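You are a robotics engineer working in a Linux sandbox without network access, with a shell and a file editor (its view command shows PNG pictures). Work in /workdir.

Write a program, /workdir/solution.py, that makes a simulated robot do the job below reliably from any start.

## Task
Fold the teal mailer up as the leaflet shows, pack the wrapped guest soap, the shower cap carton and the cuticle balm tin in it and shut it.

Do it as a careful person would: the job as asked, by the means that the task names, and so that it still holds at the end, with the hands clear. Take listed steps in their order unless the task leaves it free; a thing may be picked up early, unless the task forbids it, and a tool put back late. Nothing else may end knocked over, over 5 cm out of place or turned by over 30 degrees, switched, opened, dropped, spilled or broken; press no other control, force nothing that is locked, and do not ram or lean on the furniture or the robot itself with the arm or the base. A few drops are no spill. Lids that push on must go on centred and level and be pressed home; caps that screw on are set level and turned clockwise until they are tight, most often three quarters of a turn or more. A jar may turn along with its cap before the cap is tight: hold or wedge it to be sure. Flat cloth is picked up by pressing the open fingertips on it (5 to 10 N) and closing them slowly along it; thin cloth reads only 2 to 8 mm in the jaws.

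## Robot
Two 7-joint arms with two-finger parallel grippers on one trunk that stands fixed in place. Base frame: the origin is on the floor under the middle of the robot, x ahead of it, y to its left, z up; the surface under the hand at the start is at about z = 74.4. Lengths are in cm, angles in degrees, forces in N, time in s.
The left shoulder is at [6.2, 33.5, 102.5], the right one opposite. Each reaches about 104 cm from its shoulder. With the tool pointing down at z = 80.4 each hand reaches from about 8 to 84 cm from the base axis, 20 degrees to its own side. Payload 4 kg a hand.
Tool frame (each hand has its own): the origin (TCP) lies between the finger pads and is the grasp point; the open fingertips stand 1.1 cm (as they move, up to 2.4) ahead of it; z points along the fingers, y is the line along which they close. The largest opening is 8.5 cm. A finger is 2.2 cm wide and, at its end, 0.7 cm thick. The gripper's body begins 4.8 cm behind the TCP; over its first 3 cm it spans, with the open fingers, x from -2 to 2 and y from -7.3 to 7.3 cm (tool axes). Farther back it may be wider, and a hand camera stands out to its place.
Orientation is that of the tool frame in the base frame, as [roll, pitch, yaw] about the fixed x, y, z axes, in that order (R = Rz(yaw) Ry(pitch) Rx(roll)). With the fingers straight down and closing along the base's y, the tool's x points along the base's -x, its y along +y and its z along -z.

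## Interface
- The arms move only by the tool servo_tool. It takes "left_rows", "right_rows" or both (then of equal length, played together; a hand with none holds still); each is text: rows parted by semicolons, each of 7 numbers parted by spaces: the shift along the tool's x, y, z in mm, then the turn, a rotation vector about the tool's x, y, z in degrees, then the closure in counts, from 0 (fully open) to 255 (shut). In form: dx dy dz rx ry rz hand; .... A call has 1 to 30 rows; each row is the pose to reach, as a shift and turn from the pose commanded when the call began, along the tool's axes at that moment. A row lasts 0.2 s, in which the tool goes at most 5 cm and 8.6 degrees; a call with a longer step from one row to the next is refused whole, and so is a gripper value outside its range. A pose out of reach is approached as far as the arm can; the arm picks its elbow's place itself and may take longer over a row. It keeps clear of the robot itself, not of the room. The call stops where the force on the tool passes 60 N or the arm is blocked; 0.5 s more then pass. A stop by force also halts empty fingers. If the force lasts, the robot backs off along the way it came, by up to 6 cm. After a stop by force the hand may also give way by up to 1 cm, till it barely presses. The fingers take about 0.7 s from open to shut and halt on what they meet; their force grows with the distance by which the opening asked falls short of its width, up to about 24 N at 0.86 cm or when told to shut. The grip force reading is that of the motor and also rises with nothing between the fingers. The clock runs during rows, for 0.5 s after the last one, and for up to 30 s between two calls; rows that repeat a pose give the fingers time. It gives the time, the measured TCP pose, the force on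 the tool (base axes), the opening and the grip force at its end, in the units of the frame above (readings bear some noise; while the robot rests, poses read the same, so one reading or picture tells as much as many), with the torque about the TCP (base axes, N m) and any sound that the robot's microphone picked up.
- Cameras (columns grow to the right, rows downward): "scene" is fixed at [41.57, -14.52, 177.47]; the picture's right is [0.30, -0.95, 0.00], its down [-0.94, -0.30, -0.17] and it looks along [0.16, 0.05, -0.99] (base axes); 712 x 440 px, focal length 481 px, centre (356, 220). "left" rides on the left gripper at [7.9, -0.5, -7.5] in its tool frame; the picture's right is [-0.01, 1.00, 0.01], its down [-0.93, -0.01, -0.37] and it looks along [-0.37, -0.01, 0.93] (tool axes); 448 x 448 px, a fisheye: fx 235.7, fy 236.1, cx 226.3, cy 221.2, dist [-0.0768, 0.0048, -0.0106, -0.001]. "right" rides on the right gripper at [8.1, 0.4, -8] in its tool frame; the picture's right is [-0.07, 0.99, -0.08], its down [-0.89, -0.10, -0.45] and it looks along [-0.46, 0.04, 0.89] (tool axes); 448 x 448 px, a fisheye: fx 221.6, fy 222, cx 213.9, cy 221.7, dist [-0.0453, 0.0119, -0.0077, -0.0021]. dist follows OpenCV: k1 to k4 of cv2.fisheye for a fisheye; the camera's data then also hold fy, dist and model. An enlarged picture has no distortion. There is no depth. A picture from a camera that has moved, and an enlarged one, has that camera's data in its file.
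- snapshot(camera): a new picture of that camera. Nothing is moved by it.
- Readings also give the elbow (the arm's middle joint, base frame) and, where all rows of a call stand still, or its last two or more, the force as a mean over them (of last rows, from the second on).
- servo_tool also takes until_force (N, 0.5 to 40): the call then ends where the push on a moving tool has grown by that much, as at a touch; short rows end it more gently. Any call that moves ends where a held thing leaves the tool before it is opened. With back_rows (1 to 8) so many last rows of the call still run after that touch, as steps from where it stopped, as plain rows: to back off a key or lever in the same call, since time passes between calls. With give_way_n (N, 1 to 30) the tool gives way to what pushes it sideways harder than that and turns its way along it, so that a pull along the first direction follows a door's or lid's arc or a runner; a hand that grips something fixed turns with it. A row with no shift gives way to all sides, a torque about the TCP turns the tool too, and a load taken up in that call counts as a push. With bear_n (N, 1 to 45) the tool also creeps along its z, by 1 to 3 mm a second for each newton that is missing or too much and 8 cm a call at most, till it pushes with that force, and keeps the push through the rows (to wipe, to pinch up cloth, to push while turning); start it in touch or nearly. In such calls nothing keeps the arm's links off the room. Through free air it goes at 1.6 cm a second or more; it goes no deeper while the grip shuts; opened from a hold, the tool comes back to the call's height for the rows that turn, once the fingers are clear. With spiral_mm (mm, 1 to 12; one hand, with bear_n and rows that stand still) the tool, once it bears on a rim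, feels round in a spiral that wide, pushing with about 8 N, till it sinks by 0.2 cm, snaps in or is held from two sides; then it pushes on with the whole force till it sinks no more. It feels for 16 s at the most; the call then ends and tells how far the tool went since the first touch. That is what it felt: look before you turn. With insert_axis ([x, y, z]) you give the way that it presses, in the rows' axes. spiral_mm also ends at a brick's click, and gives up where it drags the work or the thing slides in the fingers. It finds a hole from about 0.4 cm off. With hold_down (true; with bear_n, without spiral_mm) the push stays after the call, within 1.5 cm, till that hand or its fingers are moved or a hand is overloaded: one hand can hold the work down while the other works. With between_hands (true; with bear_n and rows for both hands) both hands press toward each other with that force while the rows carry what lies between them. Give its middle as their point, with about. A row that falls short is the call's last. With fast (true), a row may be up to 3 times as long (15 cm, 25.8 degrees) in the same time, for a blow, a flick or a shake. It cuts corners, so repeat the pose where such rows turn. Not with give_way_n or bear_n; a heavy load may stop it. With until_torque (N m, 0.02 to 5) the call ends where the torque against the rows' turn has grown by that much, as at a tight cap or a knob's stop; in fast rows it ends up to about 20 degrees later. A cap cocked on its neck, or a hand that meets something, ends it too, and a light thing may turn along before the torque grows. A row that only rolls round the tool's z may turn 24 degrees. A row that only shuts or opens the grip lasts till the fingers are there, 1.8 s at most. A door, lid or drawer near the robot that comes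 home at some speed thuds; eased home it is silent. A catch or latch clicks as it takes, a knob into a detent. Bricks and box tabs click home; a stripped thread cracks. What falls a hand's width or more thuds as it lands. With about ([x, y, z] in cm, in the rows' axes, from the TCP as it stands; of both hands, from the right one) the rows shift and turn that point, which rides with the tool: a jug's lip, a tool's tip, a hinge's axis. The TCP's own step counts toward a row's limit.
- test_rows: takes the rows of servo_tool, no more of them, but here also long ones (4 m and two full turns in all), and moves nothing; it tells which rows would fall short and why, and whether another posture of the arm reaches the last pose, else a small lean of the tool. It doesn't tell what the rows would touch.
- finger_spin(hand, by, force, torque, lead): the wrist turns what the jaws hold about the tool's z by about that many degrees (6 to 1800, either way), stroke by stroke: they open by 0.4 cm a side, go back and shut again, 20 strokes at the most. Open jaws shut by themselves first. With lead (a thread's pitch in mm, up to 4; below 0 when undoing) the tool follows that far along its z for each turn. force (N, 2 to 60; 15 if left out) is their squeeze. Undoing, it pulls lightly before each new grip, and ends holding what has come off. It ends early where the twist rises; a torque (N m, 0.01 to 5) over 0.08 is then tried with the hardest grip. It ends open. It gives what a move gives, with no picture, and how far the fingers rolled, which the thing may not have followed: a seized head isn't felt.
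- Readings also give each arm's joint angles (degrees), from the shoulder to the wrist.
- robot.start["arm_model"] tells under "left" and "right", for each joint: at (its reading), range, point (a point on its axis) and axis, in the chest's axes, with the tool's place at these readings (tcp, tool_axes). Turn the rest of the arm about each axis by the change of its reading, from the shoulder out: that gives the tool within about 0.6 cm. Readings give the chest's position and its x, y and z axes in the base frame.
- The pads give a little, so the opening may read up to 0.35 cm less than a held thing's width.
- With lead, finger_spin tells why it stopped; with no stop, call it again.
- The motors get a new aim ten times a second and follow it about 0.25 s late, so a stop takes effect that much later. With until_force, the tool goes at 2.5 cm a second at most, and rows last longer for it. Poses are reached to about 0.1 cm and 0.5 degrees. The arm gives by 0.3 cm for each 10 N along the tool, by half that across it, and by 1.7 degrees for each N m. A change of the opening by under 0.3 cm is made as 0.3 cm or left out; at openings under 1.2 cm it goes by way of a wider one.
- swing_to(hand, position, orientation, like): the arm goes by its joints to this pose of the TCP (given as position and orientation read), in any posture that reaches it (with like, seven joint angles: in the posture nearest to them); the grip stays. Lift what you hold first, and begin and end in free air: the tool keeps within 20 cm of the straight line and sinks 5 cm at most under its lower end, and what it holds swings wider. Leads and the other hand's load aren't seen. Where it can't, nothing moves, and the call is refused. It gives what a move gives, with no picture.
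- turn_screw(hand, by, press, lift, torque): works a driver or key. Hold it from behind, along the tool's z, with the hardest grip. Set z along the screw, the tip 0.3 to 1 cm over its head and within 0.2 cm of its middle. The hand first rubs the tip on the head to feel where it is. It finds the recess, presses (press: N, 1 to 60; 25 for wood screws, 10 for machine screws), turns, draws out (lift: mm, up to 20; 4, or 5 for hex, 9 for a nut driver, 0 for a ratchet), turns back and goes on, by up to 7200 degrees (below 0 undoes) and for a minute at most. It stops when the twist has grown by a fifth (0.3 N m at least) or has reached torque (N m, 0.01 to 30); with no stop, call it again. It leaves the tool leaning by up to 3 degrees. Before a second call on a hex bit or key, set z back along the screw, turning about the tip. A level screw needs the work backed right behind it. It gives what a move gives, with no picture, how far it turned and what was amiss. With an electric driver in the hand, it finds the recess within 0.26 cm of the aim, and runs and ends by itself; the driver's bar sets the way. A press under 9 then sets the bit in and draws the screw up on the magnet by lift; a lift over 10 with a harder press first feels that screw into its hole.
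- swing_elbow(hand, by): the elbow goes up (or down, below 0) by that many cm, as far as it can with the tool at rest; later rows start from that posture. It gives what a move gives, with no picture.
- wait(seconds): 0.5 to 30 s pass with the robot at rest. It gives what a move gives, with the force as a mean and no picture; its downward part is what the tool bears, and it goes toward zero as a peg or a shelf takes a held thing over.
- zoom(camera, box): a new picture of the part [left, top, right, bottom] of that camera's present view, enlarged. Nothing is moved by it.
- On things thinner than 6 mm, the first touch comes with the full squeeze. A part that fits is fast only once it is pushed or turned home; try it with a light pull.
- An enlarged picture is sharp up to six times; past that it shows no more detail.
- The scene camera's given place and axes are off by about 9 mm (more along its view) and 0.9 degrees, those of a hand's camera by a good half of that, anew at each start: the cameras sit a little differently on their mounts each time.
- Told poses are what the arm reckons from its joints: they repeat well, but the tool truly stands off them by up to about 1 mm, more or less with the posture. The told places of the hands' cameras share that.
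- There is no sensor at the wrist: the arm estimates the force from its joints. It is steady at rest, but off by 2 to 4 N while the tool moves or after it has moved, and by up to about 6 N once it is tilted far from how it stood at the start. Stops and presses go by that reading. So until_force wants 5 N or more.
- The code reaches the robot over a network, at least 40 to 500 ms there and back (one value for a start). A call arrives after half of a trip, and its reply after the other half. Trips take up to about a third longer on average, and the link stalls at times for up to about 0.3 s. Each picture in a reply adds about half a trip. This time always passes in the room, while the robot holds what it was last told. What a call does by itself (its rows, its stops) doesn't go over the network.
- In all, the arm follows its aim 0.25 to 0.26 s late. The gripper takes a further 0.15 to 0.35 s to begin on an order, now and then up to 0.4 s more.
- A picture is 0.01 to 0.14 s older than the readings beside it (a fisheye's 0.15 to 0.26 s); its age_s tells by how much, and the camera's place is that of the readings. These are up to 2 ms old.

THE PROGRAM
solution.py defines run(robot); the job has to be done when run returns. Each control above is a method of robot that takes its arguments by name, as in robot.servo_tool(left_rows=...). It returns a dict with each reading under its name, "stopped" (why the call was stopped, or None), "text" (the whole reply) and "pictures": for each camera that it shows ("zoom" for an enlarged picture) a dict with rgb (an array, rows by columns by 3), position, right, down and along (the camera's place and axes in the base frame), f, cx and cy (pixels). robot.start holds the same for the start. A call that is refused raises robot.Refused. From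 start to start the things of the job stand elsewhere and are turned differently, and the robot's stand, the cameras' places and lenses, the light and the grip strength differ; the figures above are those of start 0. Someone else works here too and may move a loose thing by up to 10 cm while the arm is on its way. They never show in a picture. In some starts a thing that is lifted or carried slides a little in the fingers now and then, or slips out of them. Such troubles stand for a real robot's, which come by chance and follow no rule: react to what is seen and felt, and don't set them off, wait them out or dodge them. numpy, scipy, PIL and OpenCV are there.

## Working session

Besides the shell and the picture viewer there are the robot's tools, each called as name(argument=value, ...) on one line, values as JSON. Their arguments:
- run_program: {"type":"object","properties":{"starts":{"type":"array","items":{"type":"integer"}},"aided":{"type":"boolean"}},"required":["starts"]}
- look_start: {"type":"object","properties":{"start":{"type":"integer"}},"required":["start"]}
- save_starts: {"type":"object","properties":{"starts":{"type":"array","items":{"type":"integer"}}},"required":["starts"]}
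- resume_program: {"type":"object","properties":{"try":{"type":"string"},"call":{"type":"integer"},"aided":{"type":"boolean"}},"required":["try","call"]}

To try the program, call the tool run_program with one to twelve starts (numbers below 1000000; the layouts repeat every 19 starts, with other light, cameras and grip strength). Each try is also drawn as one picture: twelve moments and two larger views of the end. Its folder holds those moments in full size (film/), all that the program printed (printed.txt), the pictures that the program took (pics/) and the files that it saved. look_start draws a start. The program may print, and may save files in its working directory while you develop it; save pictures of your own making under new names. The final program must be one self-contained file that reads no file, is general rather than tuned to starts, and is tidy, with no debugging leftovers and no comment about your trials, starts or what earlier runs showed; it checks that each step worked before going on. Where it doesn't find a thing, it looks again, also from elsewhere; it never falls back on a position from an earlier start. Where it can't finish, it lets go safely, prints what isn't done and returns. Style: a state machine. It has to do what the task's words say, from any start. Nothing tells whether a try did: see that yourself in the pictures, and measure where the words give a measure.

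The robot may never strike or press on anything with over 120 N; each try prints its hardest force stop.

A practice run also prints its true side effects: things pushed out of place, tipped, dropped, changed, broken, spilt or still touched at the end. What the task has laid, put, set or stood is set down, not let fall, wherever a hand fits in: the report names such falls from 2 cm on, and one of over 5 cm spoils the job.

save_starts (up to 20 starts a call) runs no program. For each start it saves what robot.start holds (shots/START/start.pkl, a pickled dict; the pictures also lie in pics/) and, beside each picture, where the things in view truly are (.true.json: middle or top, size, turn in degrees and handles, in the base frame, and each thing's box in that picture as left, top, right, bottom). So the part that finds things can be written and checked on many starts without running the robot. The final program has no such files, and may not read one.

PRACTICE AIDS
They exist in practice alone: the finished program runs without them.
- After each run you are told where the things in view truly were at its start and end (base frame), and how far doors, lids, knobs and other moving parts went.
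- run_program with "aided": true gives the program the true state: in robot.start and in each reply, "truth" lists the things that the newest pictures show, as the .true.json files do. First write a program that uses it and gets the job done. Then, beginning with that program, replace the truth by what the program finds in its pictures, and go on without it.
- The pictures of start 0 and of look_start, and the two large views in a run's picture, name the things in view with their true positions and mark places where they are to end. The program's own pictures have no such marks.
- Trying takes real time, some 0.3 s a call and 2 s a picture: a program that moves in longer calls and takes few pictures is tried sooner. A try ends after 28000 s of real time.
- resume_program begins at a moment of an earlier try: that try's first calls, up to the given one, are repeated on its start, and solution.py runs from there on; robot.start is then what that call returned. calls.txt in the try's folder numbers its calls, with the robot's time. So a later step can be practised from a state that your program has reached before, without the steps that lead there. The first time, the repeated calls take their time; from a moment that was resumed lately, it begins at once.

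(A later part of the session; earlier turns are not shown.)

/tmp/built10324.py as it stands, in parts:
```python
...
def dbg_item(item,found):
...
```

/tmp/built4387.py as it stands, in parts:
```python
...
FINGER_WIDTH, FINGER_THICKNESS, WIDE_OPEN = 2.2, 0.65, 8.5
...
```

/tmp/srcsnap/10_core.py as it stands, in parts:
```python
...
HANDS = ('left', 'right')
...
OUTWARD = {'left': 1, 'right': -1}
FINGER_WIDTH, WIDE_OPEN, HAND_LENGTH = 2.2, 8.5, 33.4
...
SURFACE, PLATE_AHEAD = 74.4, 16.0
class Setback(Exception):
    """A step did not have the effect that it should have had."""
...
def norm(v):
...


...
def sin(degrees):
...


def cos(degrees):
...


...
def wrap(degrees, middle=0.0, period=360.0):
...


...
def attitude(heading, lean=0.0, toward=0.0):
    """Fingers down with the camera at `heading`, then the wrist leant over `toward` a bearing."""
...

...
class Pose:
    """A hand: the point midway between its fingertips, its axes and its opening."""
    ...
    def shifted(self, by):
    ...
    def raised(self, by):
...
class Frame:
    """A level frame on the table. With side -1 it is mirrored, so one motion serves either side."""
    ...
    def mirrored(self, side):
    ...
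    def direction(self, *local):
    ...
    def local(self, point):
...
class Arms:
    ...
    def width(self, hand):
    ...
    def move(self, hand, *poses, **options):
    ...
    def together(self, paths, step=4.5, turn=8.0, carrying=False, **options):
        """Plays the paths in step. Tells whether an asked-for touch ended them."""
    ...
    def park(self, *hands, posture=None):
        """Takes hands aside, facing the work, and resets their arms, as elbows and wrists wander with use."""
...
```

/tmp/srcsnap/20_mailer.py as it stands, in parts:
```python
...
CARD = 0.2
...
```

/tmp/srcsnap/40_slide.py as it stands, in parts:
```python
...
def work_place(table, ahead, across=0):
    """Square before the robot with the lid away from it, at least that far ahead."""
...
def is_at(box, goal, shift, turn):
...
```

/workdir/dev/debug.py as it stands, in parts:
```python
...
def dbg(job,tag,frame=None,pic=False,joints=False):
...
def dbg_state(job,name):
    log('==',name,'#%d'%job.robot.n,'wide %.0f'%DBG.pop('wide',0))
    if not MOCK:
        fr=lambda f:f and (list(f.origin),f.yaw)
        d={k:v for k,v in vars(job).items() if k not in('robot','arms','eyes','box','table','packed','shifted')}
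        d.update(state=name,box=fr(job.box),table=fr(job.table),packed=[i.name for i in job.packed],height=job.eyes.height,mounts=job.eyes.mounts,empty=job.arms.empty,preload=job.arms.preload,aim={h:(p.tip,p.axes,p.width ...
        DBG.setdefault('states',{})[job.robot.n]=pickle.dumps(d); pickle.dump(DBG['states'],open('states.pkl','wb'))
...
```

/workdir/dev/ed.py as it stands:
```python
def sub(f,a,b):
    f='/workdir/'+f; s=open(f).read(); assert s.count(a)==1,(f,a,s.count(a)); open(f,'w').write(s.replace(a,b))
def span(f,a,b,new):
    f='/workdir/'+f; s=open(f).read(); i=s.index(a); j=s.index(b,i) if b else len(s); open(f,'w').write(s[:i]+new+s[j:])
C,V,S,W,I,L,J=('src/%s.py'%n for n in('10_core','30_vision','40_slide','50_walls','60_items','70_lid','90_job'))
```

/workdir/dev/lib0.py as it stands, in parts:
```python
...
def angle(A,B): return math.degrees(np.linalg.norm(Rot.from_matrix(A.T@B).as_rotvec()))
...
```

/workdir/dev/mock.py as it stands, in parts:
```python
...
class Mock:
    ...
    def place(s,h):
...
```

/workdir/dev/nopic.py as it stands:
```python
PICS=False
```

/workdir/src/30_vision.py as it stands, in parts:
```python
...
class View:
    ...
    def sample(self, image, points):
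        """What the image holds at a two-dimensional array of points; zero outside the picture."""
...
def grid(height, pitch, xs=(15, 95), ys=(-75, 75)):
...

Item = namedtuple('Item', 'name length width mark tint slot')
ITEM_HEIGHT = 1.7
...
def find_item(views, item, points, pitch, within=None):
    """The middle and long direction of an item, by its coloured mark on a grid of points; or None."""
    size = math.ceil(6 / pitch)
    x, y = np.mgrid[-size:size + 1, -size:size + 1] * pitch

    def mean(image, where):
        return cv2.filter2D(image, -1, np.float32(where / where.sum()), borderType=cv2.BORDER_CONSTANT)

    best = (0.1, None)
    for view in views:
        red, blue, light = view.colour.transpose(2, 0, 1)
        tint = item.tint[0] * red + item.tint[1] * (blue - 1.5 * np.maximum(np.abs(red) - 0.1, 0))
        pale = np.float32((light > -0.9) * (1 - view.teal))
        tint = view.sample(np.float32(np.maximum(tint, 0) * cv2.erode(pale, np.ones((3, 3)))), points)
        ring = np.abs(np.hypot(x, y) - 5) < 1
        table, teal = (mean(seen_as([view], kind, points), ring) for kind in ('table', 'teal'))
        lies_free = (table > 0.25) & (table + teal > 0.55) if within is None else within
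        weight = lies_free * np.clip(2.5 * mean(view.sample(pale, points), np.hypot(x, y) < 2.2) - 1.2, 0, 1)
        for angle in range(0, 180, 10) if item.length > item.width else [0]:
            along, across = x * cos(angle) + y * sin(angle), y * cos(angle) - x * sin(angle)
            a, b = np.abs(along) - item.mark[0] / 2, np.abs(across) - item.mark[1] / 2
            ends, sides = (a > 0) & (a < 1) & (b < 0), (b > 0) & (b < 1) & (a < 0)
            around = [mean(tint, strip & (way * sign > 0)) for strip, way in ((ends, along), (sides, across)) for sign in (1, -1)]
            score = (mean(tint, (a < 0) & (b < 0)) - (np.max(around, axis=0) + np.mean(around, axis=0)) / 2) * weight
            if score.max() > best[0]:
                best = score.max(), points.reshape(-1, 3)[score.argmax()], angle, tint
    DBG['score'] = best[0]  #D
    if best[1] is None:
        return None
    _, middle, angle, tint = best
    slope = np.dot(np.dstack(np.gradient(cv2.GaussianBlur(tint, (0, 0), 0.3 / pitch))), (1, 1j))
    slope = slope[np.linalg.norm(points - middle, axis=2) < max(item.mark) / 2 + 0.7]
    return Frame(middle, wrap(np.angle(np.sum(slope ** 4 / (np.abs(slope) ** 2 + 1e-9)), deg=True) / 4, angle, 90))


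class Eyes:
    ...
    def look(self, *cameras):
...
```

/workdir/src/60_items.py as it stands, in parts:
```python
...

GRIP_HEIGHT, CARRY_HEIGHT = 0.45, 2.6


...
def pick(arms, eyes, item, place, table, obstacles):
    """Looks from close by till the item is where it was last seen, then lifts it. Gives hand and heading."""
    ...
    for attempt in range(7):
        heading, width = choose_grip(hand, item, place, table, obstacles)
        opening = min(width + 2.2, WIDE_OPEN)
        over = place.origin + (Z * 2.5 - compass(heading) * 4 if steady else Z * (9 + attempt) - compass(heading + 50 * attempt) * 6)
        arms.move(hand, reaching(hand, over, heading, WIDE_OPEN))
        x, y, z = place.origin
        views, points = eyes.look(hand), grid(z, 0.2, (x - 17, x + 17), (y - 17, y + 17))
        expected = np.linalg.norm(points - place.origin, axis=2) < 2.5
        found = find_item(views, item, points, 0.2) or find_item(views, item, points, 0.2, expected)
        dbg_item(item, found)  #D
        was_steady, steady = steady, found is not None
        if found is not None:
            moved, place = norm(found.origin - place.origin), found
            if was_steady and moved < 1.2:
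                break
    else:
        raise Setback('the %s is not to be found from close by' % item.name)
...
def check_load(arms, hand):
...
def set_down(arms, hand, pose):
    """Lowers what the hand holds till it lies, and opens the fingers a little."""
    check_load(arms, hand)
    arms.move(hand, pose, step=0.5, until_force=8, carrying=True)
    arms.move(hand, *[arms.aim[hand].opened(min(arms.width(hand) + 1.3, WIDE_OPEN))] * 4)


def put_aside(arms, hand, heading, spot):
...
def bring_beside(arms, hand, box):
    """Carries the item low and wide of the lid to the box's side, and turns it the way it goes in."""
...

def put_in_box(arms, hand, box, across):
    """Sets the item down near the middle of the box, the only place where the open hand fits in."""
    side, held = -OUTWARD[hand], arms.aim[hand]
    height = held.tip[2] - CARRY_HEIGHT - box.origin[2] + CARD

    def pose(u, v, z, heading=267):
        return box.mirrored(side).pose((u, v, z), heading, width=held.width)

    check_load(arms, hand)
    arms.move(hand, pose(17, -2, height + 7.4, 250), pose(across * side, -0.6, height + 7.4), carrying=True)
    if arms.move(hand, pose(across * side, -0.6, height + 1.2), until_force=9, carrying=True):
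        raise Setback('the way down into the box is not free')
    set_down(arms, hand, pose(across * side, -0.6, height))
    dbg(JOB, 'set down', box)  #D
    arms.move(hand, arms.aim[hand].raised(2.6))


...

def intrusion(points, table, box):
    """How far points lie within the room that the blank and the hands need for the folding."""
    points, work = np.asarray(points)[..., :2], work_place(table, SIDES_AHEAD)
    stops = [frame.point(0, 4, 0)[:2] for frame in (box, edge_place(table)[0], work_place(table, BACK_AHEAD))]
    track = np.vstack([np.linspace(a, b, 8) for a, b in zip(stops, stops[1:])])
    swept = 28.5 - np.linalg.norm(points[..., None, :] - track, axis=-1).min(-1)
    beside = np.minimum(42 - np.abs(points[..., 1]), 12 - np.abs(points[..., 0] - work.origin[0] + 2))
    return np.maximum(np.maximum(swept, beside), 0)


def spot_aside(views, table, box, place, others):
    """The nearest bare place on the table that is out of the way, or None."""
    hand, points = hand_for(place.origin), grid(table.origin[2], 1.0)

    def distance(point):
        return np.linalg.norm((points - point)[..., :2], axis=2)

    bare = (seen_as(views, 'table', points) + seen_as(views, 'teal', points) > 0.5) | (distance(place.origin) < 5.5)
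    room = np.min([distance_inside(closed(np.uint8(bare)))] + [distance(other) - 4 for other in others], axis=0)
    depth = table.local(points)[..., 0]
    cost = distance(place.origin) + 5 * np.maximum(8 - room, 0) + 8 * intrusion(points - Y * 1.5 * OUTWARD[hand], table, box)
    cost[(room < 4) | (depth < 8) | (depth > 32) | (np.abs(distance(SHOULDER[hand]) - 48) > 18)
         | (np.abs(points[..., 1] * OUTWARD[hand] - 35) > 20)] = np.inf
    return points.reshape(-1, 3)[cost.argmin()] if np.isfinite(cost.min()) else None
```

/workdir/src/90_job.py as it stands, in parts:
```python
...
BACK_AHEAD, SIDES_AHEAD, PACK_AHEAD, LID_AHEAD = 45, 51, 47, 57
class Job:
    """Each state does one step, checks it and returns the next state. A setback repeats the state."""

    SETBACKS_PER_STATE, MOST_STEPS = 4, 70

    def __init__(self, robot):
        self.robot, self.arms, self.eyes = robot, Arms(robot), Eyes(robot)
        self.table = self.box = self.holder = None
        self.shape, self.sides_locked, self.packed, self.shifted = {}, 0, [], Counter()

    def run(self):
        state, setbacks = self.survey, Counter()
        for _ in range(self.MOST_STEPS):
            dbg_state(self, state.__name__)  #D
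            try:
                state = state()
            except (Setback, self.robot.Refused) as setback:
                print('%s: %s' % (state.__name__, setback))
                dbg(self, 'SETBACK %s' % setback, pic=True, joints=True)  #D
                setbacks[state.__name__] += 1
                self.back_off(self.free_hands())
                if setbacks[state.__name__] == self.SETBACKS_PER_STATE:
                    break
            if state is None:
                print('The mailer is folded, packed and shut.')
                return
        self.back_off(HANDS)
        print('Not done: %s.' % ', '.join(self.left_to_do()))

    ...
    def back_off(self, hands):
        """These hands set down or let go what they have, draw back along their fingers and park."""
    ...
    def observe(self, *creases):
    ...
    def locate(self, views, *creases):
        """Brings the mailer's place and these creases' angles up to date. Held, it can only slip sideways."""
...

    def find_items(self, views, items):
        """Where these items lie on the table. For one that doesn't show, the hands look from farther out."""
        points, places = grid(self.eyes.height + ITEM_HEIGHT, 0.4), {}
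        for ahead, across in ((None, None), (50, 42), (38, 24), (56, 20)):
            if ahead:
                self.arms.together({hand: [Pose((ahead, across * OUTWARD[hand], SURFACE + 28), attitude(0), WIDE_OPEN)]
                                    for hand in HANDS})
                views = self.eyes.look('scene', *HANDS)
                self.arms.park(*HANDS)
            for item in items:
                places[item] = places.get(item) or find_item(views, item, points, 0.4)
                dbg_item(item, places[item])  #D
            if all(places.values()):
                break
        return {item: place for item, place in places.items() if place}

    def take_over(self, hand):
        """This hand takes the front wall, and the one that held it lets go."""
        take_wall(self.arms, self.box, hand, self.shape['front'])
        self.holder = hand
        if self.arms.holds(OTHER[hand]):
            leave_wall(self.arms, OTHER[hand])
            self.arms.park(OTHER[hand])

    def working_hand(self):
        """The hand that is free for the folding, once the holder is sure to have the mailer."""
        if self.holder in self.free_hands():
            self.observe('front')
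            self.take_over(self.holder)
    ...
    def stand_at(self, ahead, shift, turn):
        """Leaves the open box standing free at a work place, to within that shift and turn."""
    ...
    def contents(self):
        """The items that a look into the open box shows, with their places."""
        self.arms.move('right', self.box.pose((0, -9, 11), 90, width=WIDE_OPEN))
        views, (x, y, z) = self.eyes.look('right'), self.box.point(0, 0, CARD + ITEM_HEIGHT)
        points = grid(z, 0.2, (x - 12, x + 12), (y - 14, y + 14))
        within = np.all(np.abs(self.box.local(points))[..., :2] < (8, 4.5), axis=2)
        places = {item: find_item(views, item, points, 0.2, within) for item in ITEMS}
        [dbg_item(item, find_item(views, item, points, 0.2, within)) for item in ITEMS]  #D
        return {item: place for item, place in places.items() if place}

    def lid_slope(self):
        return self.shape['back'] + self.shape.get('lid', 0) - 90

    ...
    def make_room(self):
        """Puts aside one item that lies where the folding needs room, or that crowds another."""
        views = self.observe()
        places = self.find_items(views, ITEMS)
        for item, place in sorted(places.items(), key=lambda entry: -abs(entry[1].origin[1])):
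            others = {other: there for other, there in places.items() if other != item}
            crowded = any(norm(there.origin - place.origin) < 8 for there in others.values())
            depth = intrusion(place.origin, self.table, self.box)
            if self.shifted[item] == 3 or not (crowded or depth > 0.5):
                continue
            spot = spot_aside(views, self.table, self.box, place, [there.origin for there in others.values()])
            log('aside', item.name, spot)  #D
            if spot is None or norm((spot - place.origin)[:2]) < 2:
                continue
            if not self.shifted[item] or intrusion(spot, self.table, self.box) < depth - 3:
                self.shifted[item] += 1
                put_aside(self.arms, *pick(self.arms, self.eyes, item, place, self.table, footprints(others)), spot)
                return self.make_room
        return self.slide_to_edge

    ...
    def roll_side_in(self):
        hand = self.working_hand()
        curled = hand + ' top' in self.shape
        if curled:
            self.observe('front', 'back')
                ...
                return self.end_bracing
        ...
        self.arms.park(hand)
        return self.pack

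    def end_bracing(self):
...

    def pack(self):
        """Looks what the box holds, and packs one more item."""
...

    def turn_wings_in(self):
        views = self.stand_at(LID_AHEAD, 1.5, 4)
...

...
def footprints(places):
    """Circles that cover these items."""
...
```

```bash
cd /workdir/dev && cat > /tmp/e.py <<'EOF'
from ed import *
span(V, "Item = namedtuple", "    size = math.ceil(6 / pitch)", '''Item = namedtuple('Item', 'name length width mark tint')
ITEM_HEIGHT = 1.7
ITEMS = (Item('wrapped guest soap', 6.6, 4.2, (2.5, 4.2), (0, 1)),
         Item('shower cap carton', 6.0, 3.6, (6.0, 3.6), (-1.2, 0)),
         Item('cuticle balm tin', 4.0, 4.0, (3.2, 3.2), (1, 0)))
FAINT, PLAIN = 0.1, 0.15


class Sighting(Frame):
    """An item's middle and long direction, and how well its mark stood out."""

    def __init__(self, origin, yaw, score):
        super().__init__(origin, yaw)
        self.score = score


def find_item(views, item, points, pitch, likelihood=1, on_table=True):
    """Seeks an item's coloured mark on a grid of points. Gives the best sighting, or None."""
''')
sub(V, "best = (0.1, None)", "best = (FAINT, None)")
span(V, "        lies_free = ", "        for angle in range(0, 180, 10)", '''        lies_free = (table > 0.25) & (table + teal > 0.55) if on_table else True
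        weight = likelihood * lies_free * np.clip(2.5 * mean(view.sample(pale, points), np.hypot(x, y) < 2.2) - 1.2, 0, 1)
''')
sub(V, "    _, middle, angle, tint = best\n", "    score, middle, angle, tint = best\n")
sub(V, "    return Frame(middle, wrap(np.angle(np.sum(slope ** 4 / (np.abs(slope) ** 2 + 1e-9)), deg=True) / 4, angle, 90))\n",
"""    edges = np.angle(np.sum(slope ** 4 / (np.abs(slope) ** 2 + 1e-9)), deg=True) / 4
    return Sighting(middle, wrap(edges, angle, 90), score)
""")
sub(I, "find_item(views, item, points, 0.2, expected)", "find_item(views, item, points, 0.2, expected, on_table=False)")
span(J, "    def find_items(self", "    def take_over", '''    def find_items(self, views, items):
        """Where these items lie on the table. While one is in doubt, the hands look from other places."""
        points, places = grid(self.eyes.height + ITEM_HEIGHT, 0.4), {}
        likelihood = np.where(self.table.local(points)[..., 0] < 45, 1, 0.7)
        for ahead, across in ((None, None), (50, 42), (38, 24), (56, 20)):
            if ahead:
                self.arms.together({hand: [Pose((ahead, across * OUTWARD[hand], SURFACE + 28), attitude(0), WIDE_OPEN)]
                                    for hand in HANDS})
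                views = self.eyes.look('scene', *HANDS)
                self.arms.park(*HANDS)
            for item in items:
                found = find_item(views, item, points, 0.4, likelihood)
                dbg_item(item, found)  #D
                if found and (item not in places or found.score > places[item].score):
                    places[item] = found
            if all(item in places and places[item].score > PLAIN and item not in self.doubted for item in items):
                break
        return {item: places[item] for item in items if item in places}

    def fetch(self, item, places):
        """Lifts an item off the table. Its place stays in doubt if that fails."""
        self.doubted.add(item)
        others = {other: place for other, place in places.items() if other != item}
        grip = pick(self.arms, self.eyes, item, places[item], self.table, footprints(others))
        self.doubted.remove(item)
        return grip

''')
sub(J, "        self.shape, self.sides_locked, self.packed, self.shifted = {}, 0, [], Counter()\n",
 "        self.shape, self.sides_locked = {}, 0\n        self.packed, self.doubted, self.shifted = [], set(), Counter()\n")
sub(J, """            others = {other: there for other, there in places.items() if other != item}
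            crowded = any(norm(there.origin - place.origin) < 8 for there in others.values())
""", """            others = [there.origin for there in places.values() if there is not place]
            crowded = any(norm(other - place.origin) < 8 for other in others)
""")
sub(J, "place, [there.origin for there in others.values()])", "place, others)")
sub(J, "put_aside(self.arms, *pick(self.arms, self.eyes, item, place, self.table, footprints(others)), spot)", "put_aside(self.arms, *self.fetch(item, places), spot)")
EOF
python3 - < /tmp/e.py; grep -n "slip\|drop" mock.py | cut -c1-200 | head
```

```text
(no output)
```

```bash
cd /workdir/dev && cat > /tmp/e.py <<'EOF'
from ed import *
sub(I, "GRIP_HEIGHT, CARRY_HEIGHT = 0.45, 2.6\n", "GRIP_HEIGHT, CARRY_HEIGHT, FINGER_THICKNESS = 0.45, 2.6, 1.27\nROW, ROW_END = -0.5, 7.65  # The items lie in a row across the box that ends short of where the wings go.\n")
sub(I, "arms.width(hand) + 1.3, WIDE_OPEN", "arms.width(hand) + 1, WIDE_OPEN")
span(I, "def put_in_box", "def intrusion", '''def in_box(box, u, v, z, width=0.0):
    return box.pose((u, v, z), 270, width=width)


def put_in_box(arms, hand, box, across):
    """Sets the item down near the middle of the box, the only place where the open hand fits in."""
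    held = arms.aim[hand]
    goal = in_box(box, across, ROW, held.tip[2] - CARRY_HEIGHT - box.origin[2] + CARD, held.width)
    outside = box.mirrored(-OUTWARD[hand]).pose((17, -2, box.local(goal.tip)[2]), 250, width=held.width)
    check_load(arms, hand)
    arms.move(hand, outside.raised(7.4), goal.raised(7.4), carrying=True)
    if arms.move(hand, goal.raised(1.2), until_force=9, carrying=True):
        raise Setback('the way down into the box is not free')
    set_down(arms, hand, goal)
    dbg(JOB, 'set down', box)  #D
    arms.move(hand, arms.aim[hand].raised(2.6))


def push_to_end(arms, hand, box, end, across, along, breadth):
    """Shut fingers push an item that lies at that place in the box to one end of the row."""
    behind, far = across - end * (breadth / 2 + FINGER_THICKNESS + 0.5), end * (ROW_END - breadth - FINGER_THICKNESS)
    arms.move(hand, *[in_box(box, behind, along, 3.4)] * 5)
    if not arms.move(hand, in_box(box, behind, along, 0.7), step=0.5, until_force=8):
        arms.move(hand, in_box(box, far, along, 0.7), step=0.6)
    arms.move(hand, in_box(box, across / 2, along, 4), step=1.5)
    dbg(JOB, 'pushed', box)  #D


def leave_box(arms, hand, box):
    pose = arms.aim[hand]
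    arms.move(hand, pose.raised(6), pose.raised(12).shifted(box.direction(0, -7, 0)))


def row_in(box, places):
    """For one or two items in the box: the end that each belongs to, its middle, and its breadth along the row."""
    row = {}
    for item, place in places.items():
        (across, along, _), turn = box.local(place.origin), place.yaw - box.yaw
        divide = sum(box.local(other.origin)[0] for other in places.values() if other is not place)
        breadth = item.width if item.length == item.width else item.length * abs(cos(turn)) + item.width * abs(sin(turn))
        row[item] = (1 if across > divide else -1), across, float(np.clip(along, -2.5, 0)), breadth
    return row


''')
span(J, "        places = {item: find_item(views, item, points, 0.2, within)", "    def lid_slope", '''        places = {item: find_item(views, item, points, 0.2, within, on_table=False) for item in ITEMS}
        [dbg_item(item, find_item(views, item, points, 0.2, within, False)) for item in ITEMS]  #D
        return {item: place for item, place in places.items() if place}

''')
span(J, "    def pack(self)", "    def turn_wings_in", '''    def check_contents(self):
        """Looks what the box holds, and clears its middle of an item that has not come to lie at an end."""
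        self.stand_at(PACK_AHEAD, 3, 6)
        self.packed = row_in(self.box, self.contents())
        if len(self.packed) == len(ITEMS):
            return self.turn_wings_in
        for item, (end, across, along, breadth) in self.packed.items():
            if end * across + breadth / 2 < ROW_END - 0.8 and self.pushed[item] < 2:
                self.pushed[item] += 1
                self.arms.move('right', in_box(self.box, 0, -9, 12), in_box(self.box, across / 2, along, 9))
                push_to_end(self.arms, 'right', self.box, end, across, along, breadth)
                leave_box(self.arms, 'right', self.box)
                return self.check_contents
        return self.pack_item

    def pack_item(self):
        """The first two items go to the ends of the row, the last one between them."""
        missing = [item for item in ITEMS if item not in self.packed]
        places = self.find_items(self.observe(), missing)
        if not places:
            raise Setback('the %s is nowhere to be seen' % missing[0].name)
        item = next(iter(places))
        hand, _ = self.fetch(item, places)
        bring_beside(self.arms, hand, self.box)
        breadth = self.arms.width(hand)
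        if breadth > item.width + 1 and self.shifted[item] < 4:  # Held by its ends: it is set down and taken anew.
            self.shifted[item] += 1
            self.back_off([hand])
            return self.pack_item
        self.locate(self.eyes.look('scene', *HANDS))
        if not is_at(self.box, work_place(self.table, PACK_AHEAD), 5, 12):
            raise Setback('the box has been moved')
        edges = {end: across - end * size / 2 for end, across, _, size in self.packed.values()}
        free_end, leeway = next((end for end in (1, -1) if end not in edges), 0), 4.35 - breadth / 2
        across = free_end * leeway if free_end else float(np.clip((edges[1] + edges[-1]) / 2, -leeway, leeway))
        put_in_box(self.arms, hand, self.box, across)
        if free_end:
            push_to_end(self.arms, hand, self.box, free_end, across, ROW, breadth)
        leave_box(self.arms, hand, self.box)
        return self.check_contents

''')
sub(J, "        return self.pack\n", "        return self.check_contents\n")
sub(J, "self.packed, self.doubted, self.shifted = [], set(), Counter()", "self.packed, self.doubted, self.shifted, self.pushed = {}, set(), Counter(), Counter()")
sub(J, '''    """Each state does one step, checks it and returns the next state. A setback repeats the state."""

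    SETBACKS_PER_STATE, MOST_STEPS = 4, 70
''', '''    """Each state does one step, checks it and returns the next state. After a setback the step is tried again."""

    MOST_STEPS, MOST_SETBACKS = 90, {'make_room': 9, 'pack_item': 12}
''')
sub(J, """                if setbacks[state.__name__] == self.SETBACKS_PER_STATE:
                    break
""", """                if setbacks[state.__name__] == self.MOST_SETBACKS.get(state.__name__, 4):
                    break
                if state == self.pack_item:
                    state = self.check_contents
""")
sub('dev/debug.py', "'packed','shifted')}", "'packed','shifted','doubted','pushed')}")
EOF
python3 - < /tmp/e.py; cd ..; dev/B nopic.py; grep -n "bw\b\|'back'" dev/mock.py | cut -c1-260 | head -5; cat > dev/MS <<'EOF'
#!/bin/bash
for f in $(ls /tmp/ml | sort -n); do echo "## $f $(grep -c '^aside.*\[' /tmp/ml/$f) aside $(grep -c '^slid' /tmp/ml/$f) slides"; sed -E "s/'.:swing': 'dev1?[0-9] sink1?[0-9] [^']*',? ?//g; s/'l:wide': [0-9.]*,? ?//; s/'r:wide': (5.|6[0-4])\.[0-9],? ?//; s/'.:j4': 142\.[0-9],? ?//; s/WARN \{\}//" /tmp/ml/$f | grep -E "WARN|SETBACK|Not done|^shut|Error|aside.*None" | sed -E 's/^(shut).*(llw=.*)>>.*/\1 \2/; s/^([^#|]*)[#|].*WARN/\1 WARN/; s/(SETBACK[^#|]*)[#|].*/\1/' | cut -c1-170; done
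EOF
dev/MA "8 14" "quiet=1" nopic.py; dev/MS; grep -E "^(set down|pushed)" /tmp/ml/*.txt | sed -E 's/ (lbe|lfe|liw|low|lwt|rbe|rfe|riw|row|rwt|bw|fw|l|llw|rlw)=-?[0-9]+//g' | cut -c1-250
```

```text
## 8.txt 6 aside 1 slides
shut llw=88 low=91 lwt=89 l=95 rbe=89 rfe=90 riw=92 rlw=87 row=90 rwt=89 tf=83 wra[ 3.7 -0.6 1.1] -2 sho[-6.4 -1. 1.1] -8 cut[-1.4 -0.7 1. ] -63  
## 14.txt 2 aside 2 slides
  item wrapped [ 70.2 -31.2] 22 score 0.39 err [ 0.1 -0.1] -0  >>  WARN {'r:leaflet?': 4.5}
  item wrapped [ 70.2 -31. ] 22 score 0.40 err [0.1 0.1] -0  >>  WARN {'r:leaflet?': 5.8}
gripped 12.9  WARN {'r:leaflet?': 5.1}
== make_room  WARN {'r:leaflet?': 4.6, }
up  WARN {'r:beam': 0.4}
shut llw=88 low=91 lwt=89 l=95 rbe=89 rfe=90 riw=92 rlw=87 row=90 rwt=89 tf=83 wra[ 3.9 -0.5 1.1] 1 sho[-6.2 -0.9 1.1] -5 cut[-0.9 -0.8 1. ] -30  
/tmp/ml/14.txt:set down |M[ 0. -0.1 0.1] -2 0 wra[ 2.4 -0.6 1.1] 0  >> r.pad0/wgs:6 r.pad1/wgs:6
/tmp/ml/14.txt:pushed |M[ 0. -0.1 0.1] -2 0 wra[ 5. -0.6 1.1] -0  >> base/wgs:2 r.pad1/wgs:1
/tmp/ml/14.txt:set down |M[ 0. -0.1 0.1] -2 0 wra[ 5. -0.6 1.1] 0 sho[-2.6 -0.5 1.1] -0  >> r.pad0/scc:11 r.pad1/scc:11
/tmp/ml/14.txt:pushed |M[ 0. -0.1 0.1] -2 0 wra[ 5. -0.6 1.1] 0 sho[-5.2 -0.5 1.1] -0  >> base/scc:2 r.pad0/scc:1
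/tmp/ml/14.txt:set down |M[-0. 0.1 0.1] -0 0 wra[ 5. -0.2 1.1] 2 sho[-5.2 -0.5 1.1] 2 cut[-0.1 -0.4 1. ] -29  >> l.pad0/cbt:13 l.pad1/cbt:13
/tmp/ml/8.txt:set down |M[ 0.1 -0. 0.1] -0 0 wra[ 2.4 -0.3 1.1] -0  >> r.pad0/wgs:6 r.pad1/wgs:6
/tmp/ml/8.txt:pushed |M[ 0.1 -0. 0.1] -0 0 wra[ 5. -0.3 1.1] 0  >> base/wgs:2 r.pad1/wgs:1
/tmp/ml/8.txt:set down |M[ 0.1 -0. 0.1] -0 0 wra[ 5. -0.3 1.1] -0 sho[-2.6 -0.4 1.1] 0  >> r.pad0/scc:11 r.pad1/scc:11
/tmp/ml/8.txt:pushed |M[ 0.1 -0. 0.1] -0 0 wra[ 5. -0.3 1.1] -0 sho[-5.2 -0.4 1.1] -0  >> base/scc:2 r.pad0/scc:1
/tmp/ml/8.txt:set down |M[ 0.1 -0. 0.1] -0 0 wra[ 5. -0.3 1.1] 0 sho[-5.4 -0.4 1.1] -0 cut[-0.3 -0.4 1. ] -61  >> r.pad0/cbt:17 r.pad1/cbt:17
```

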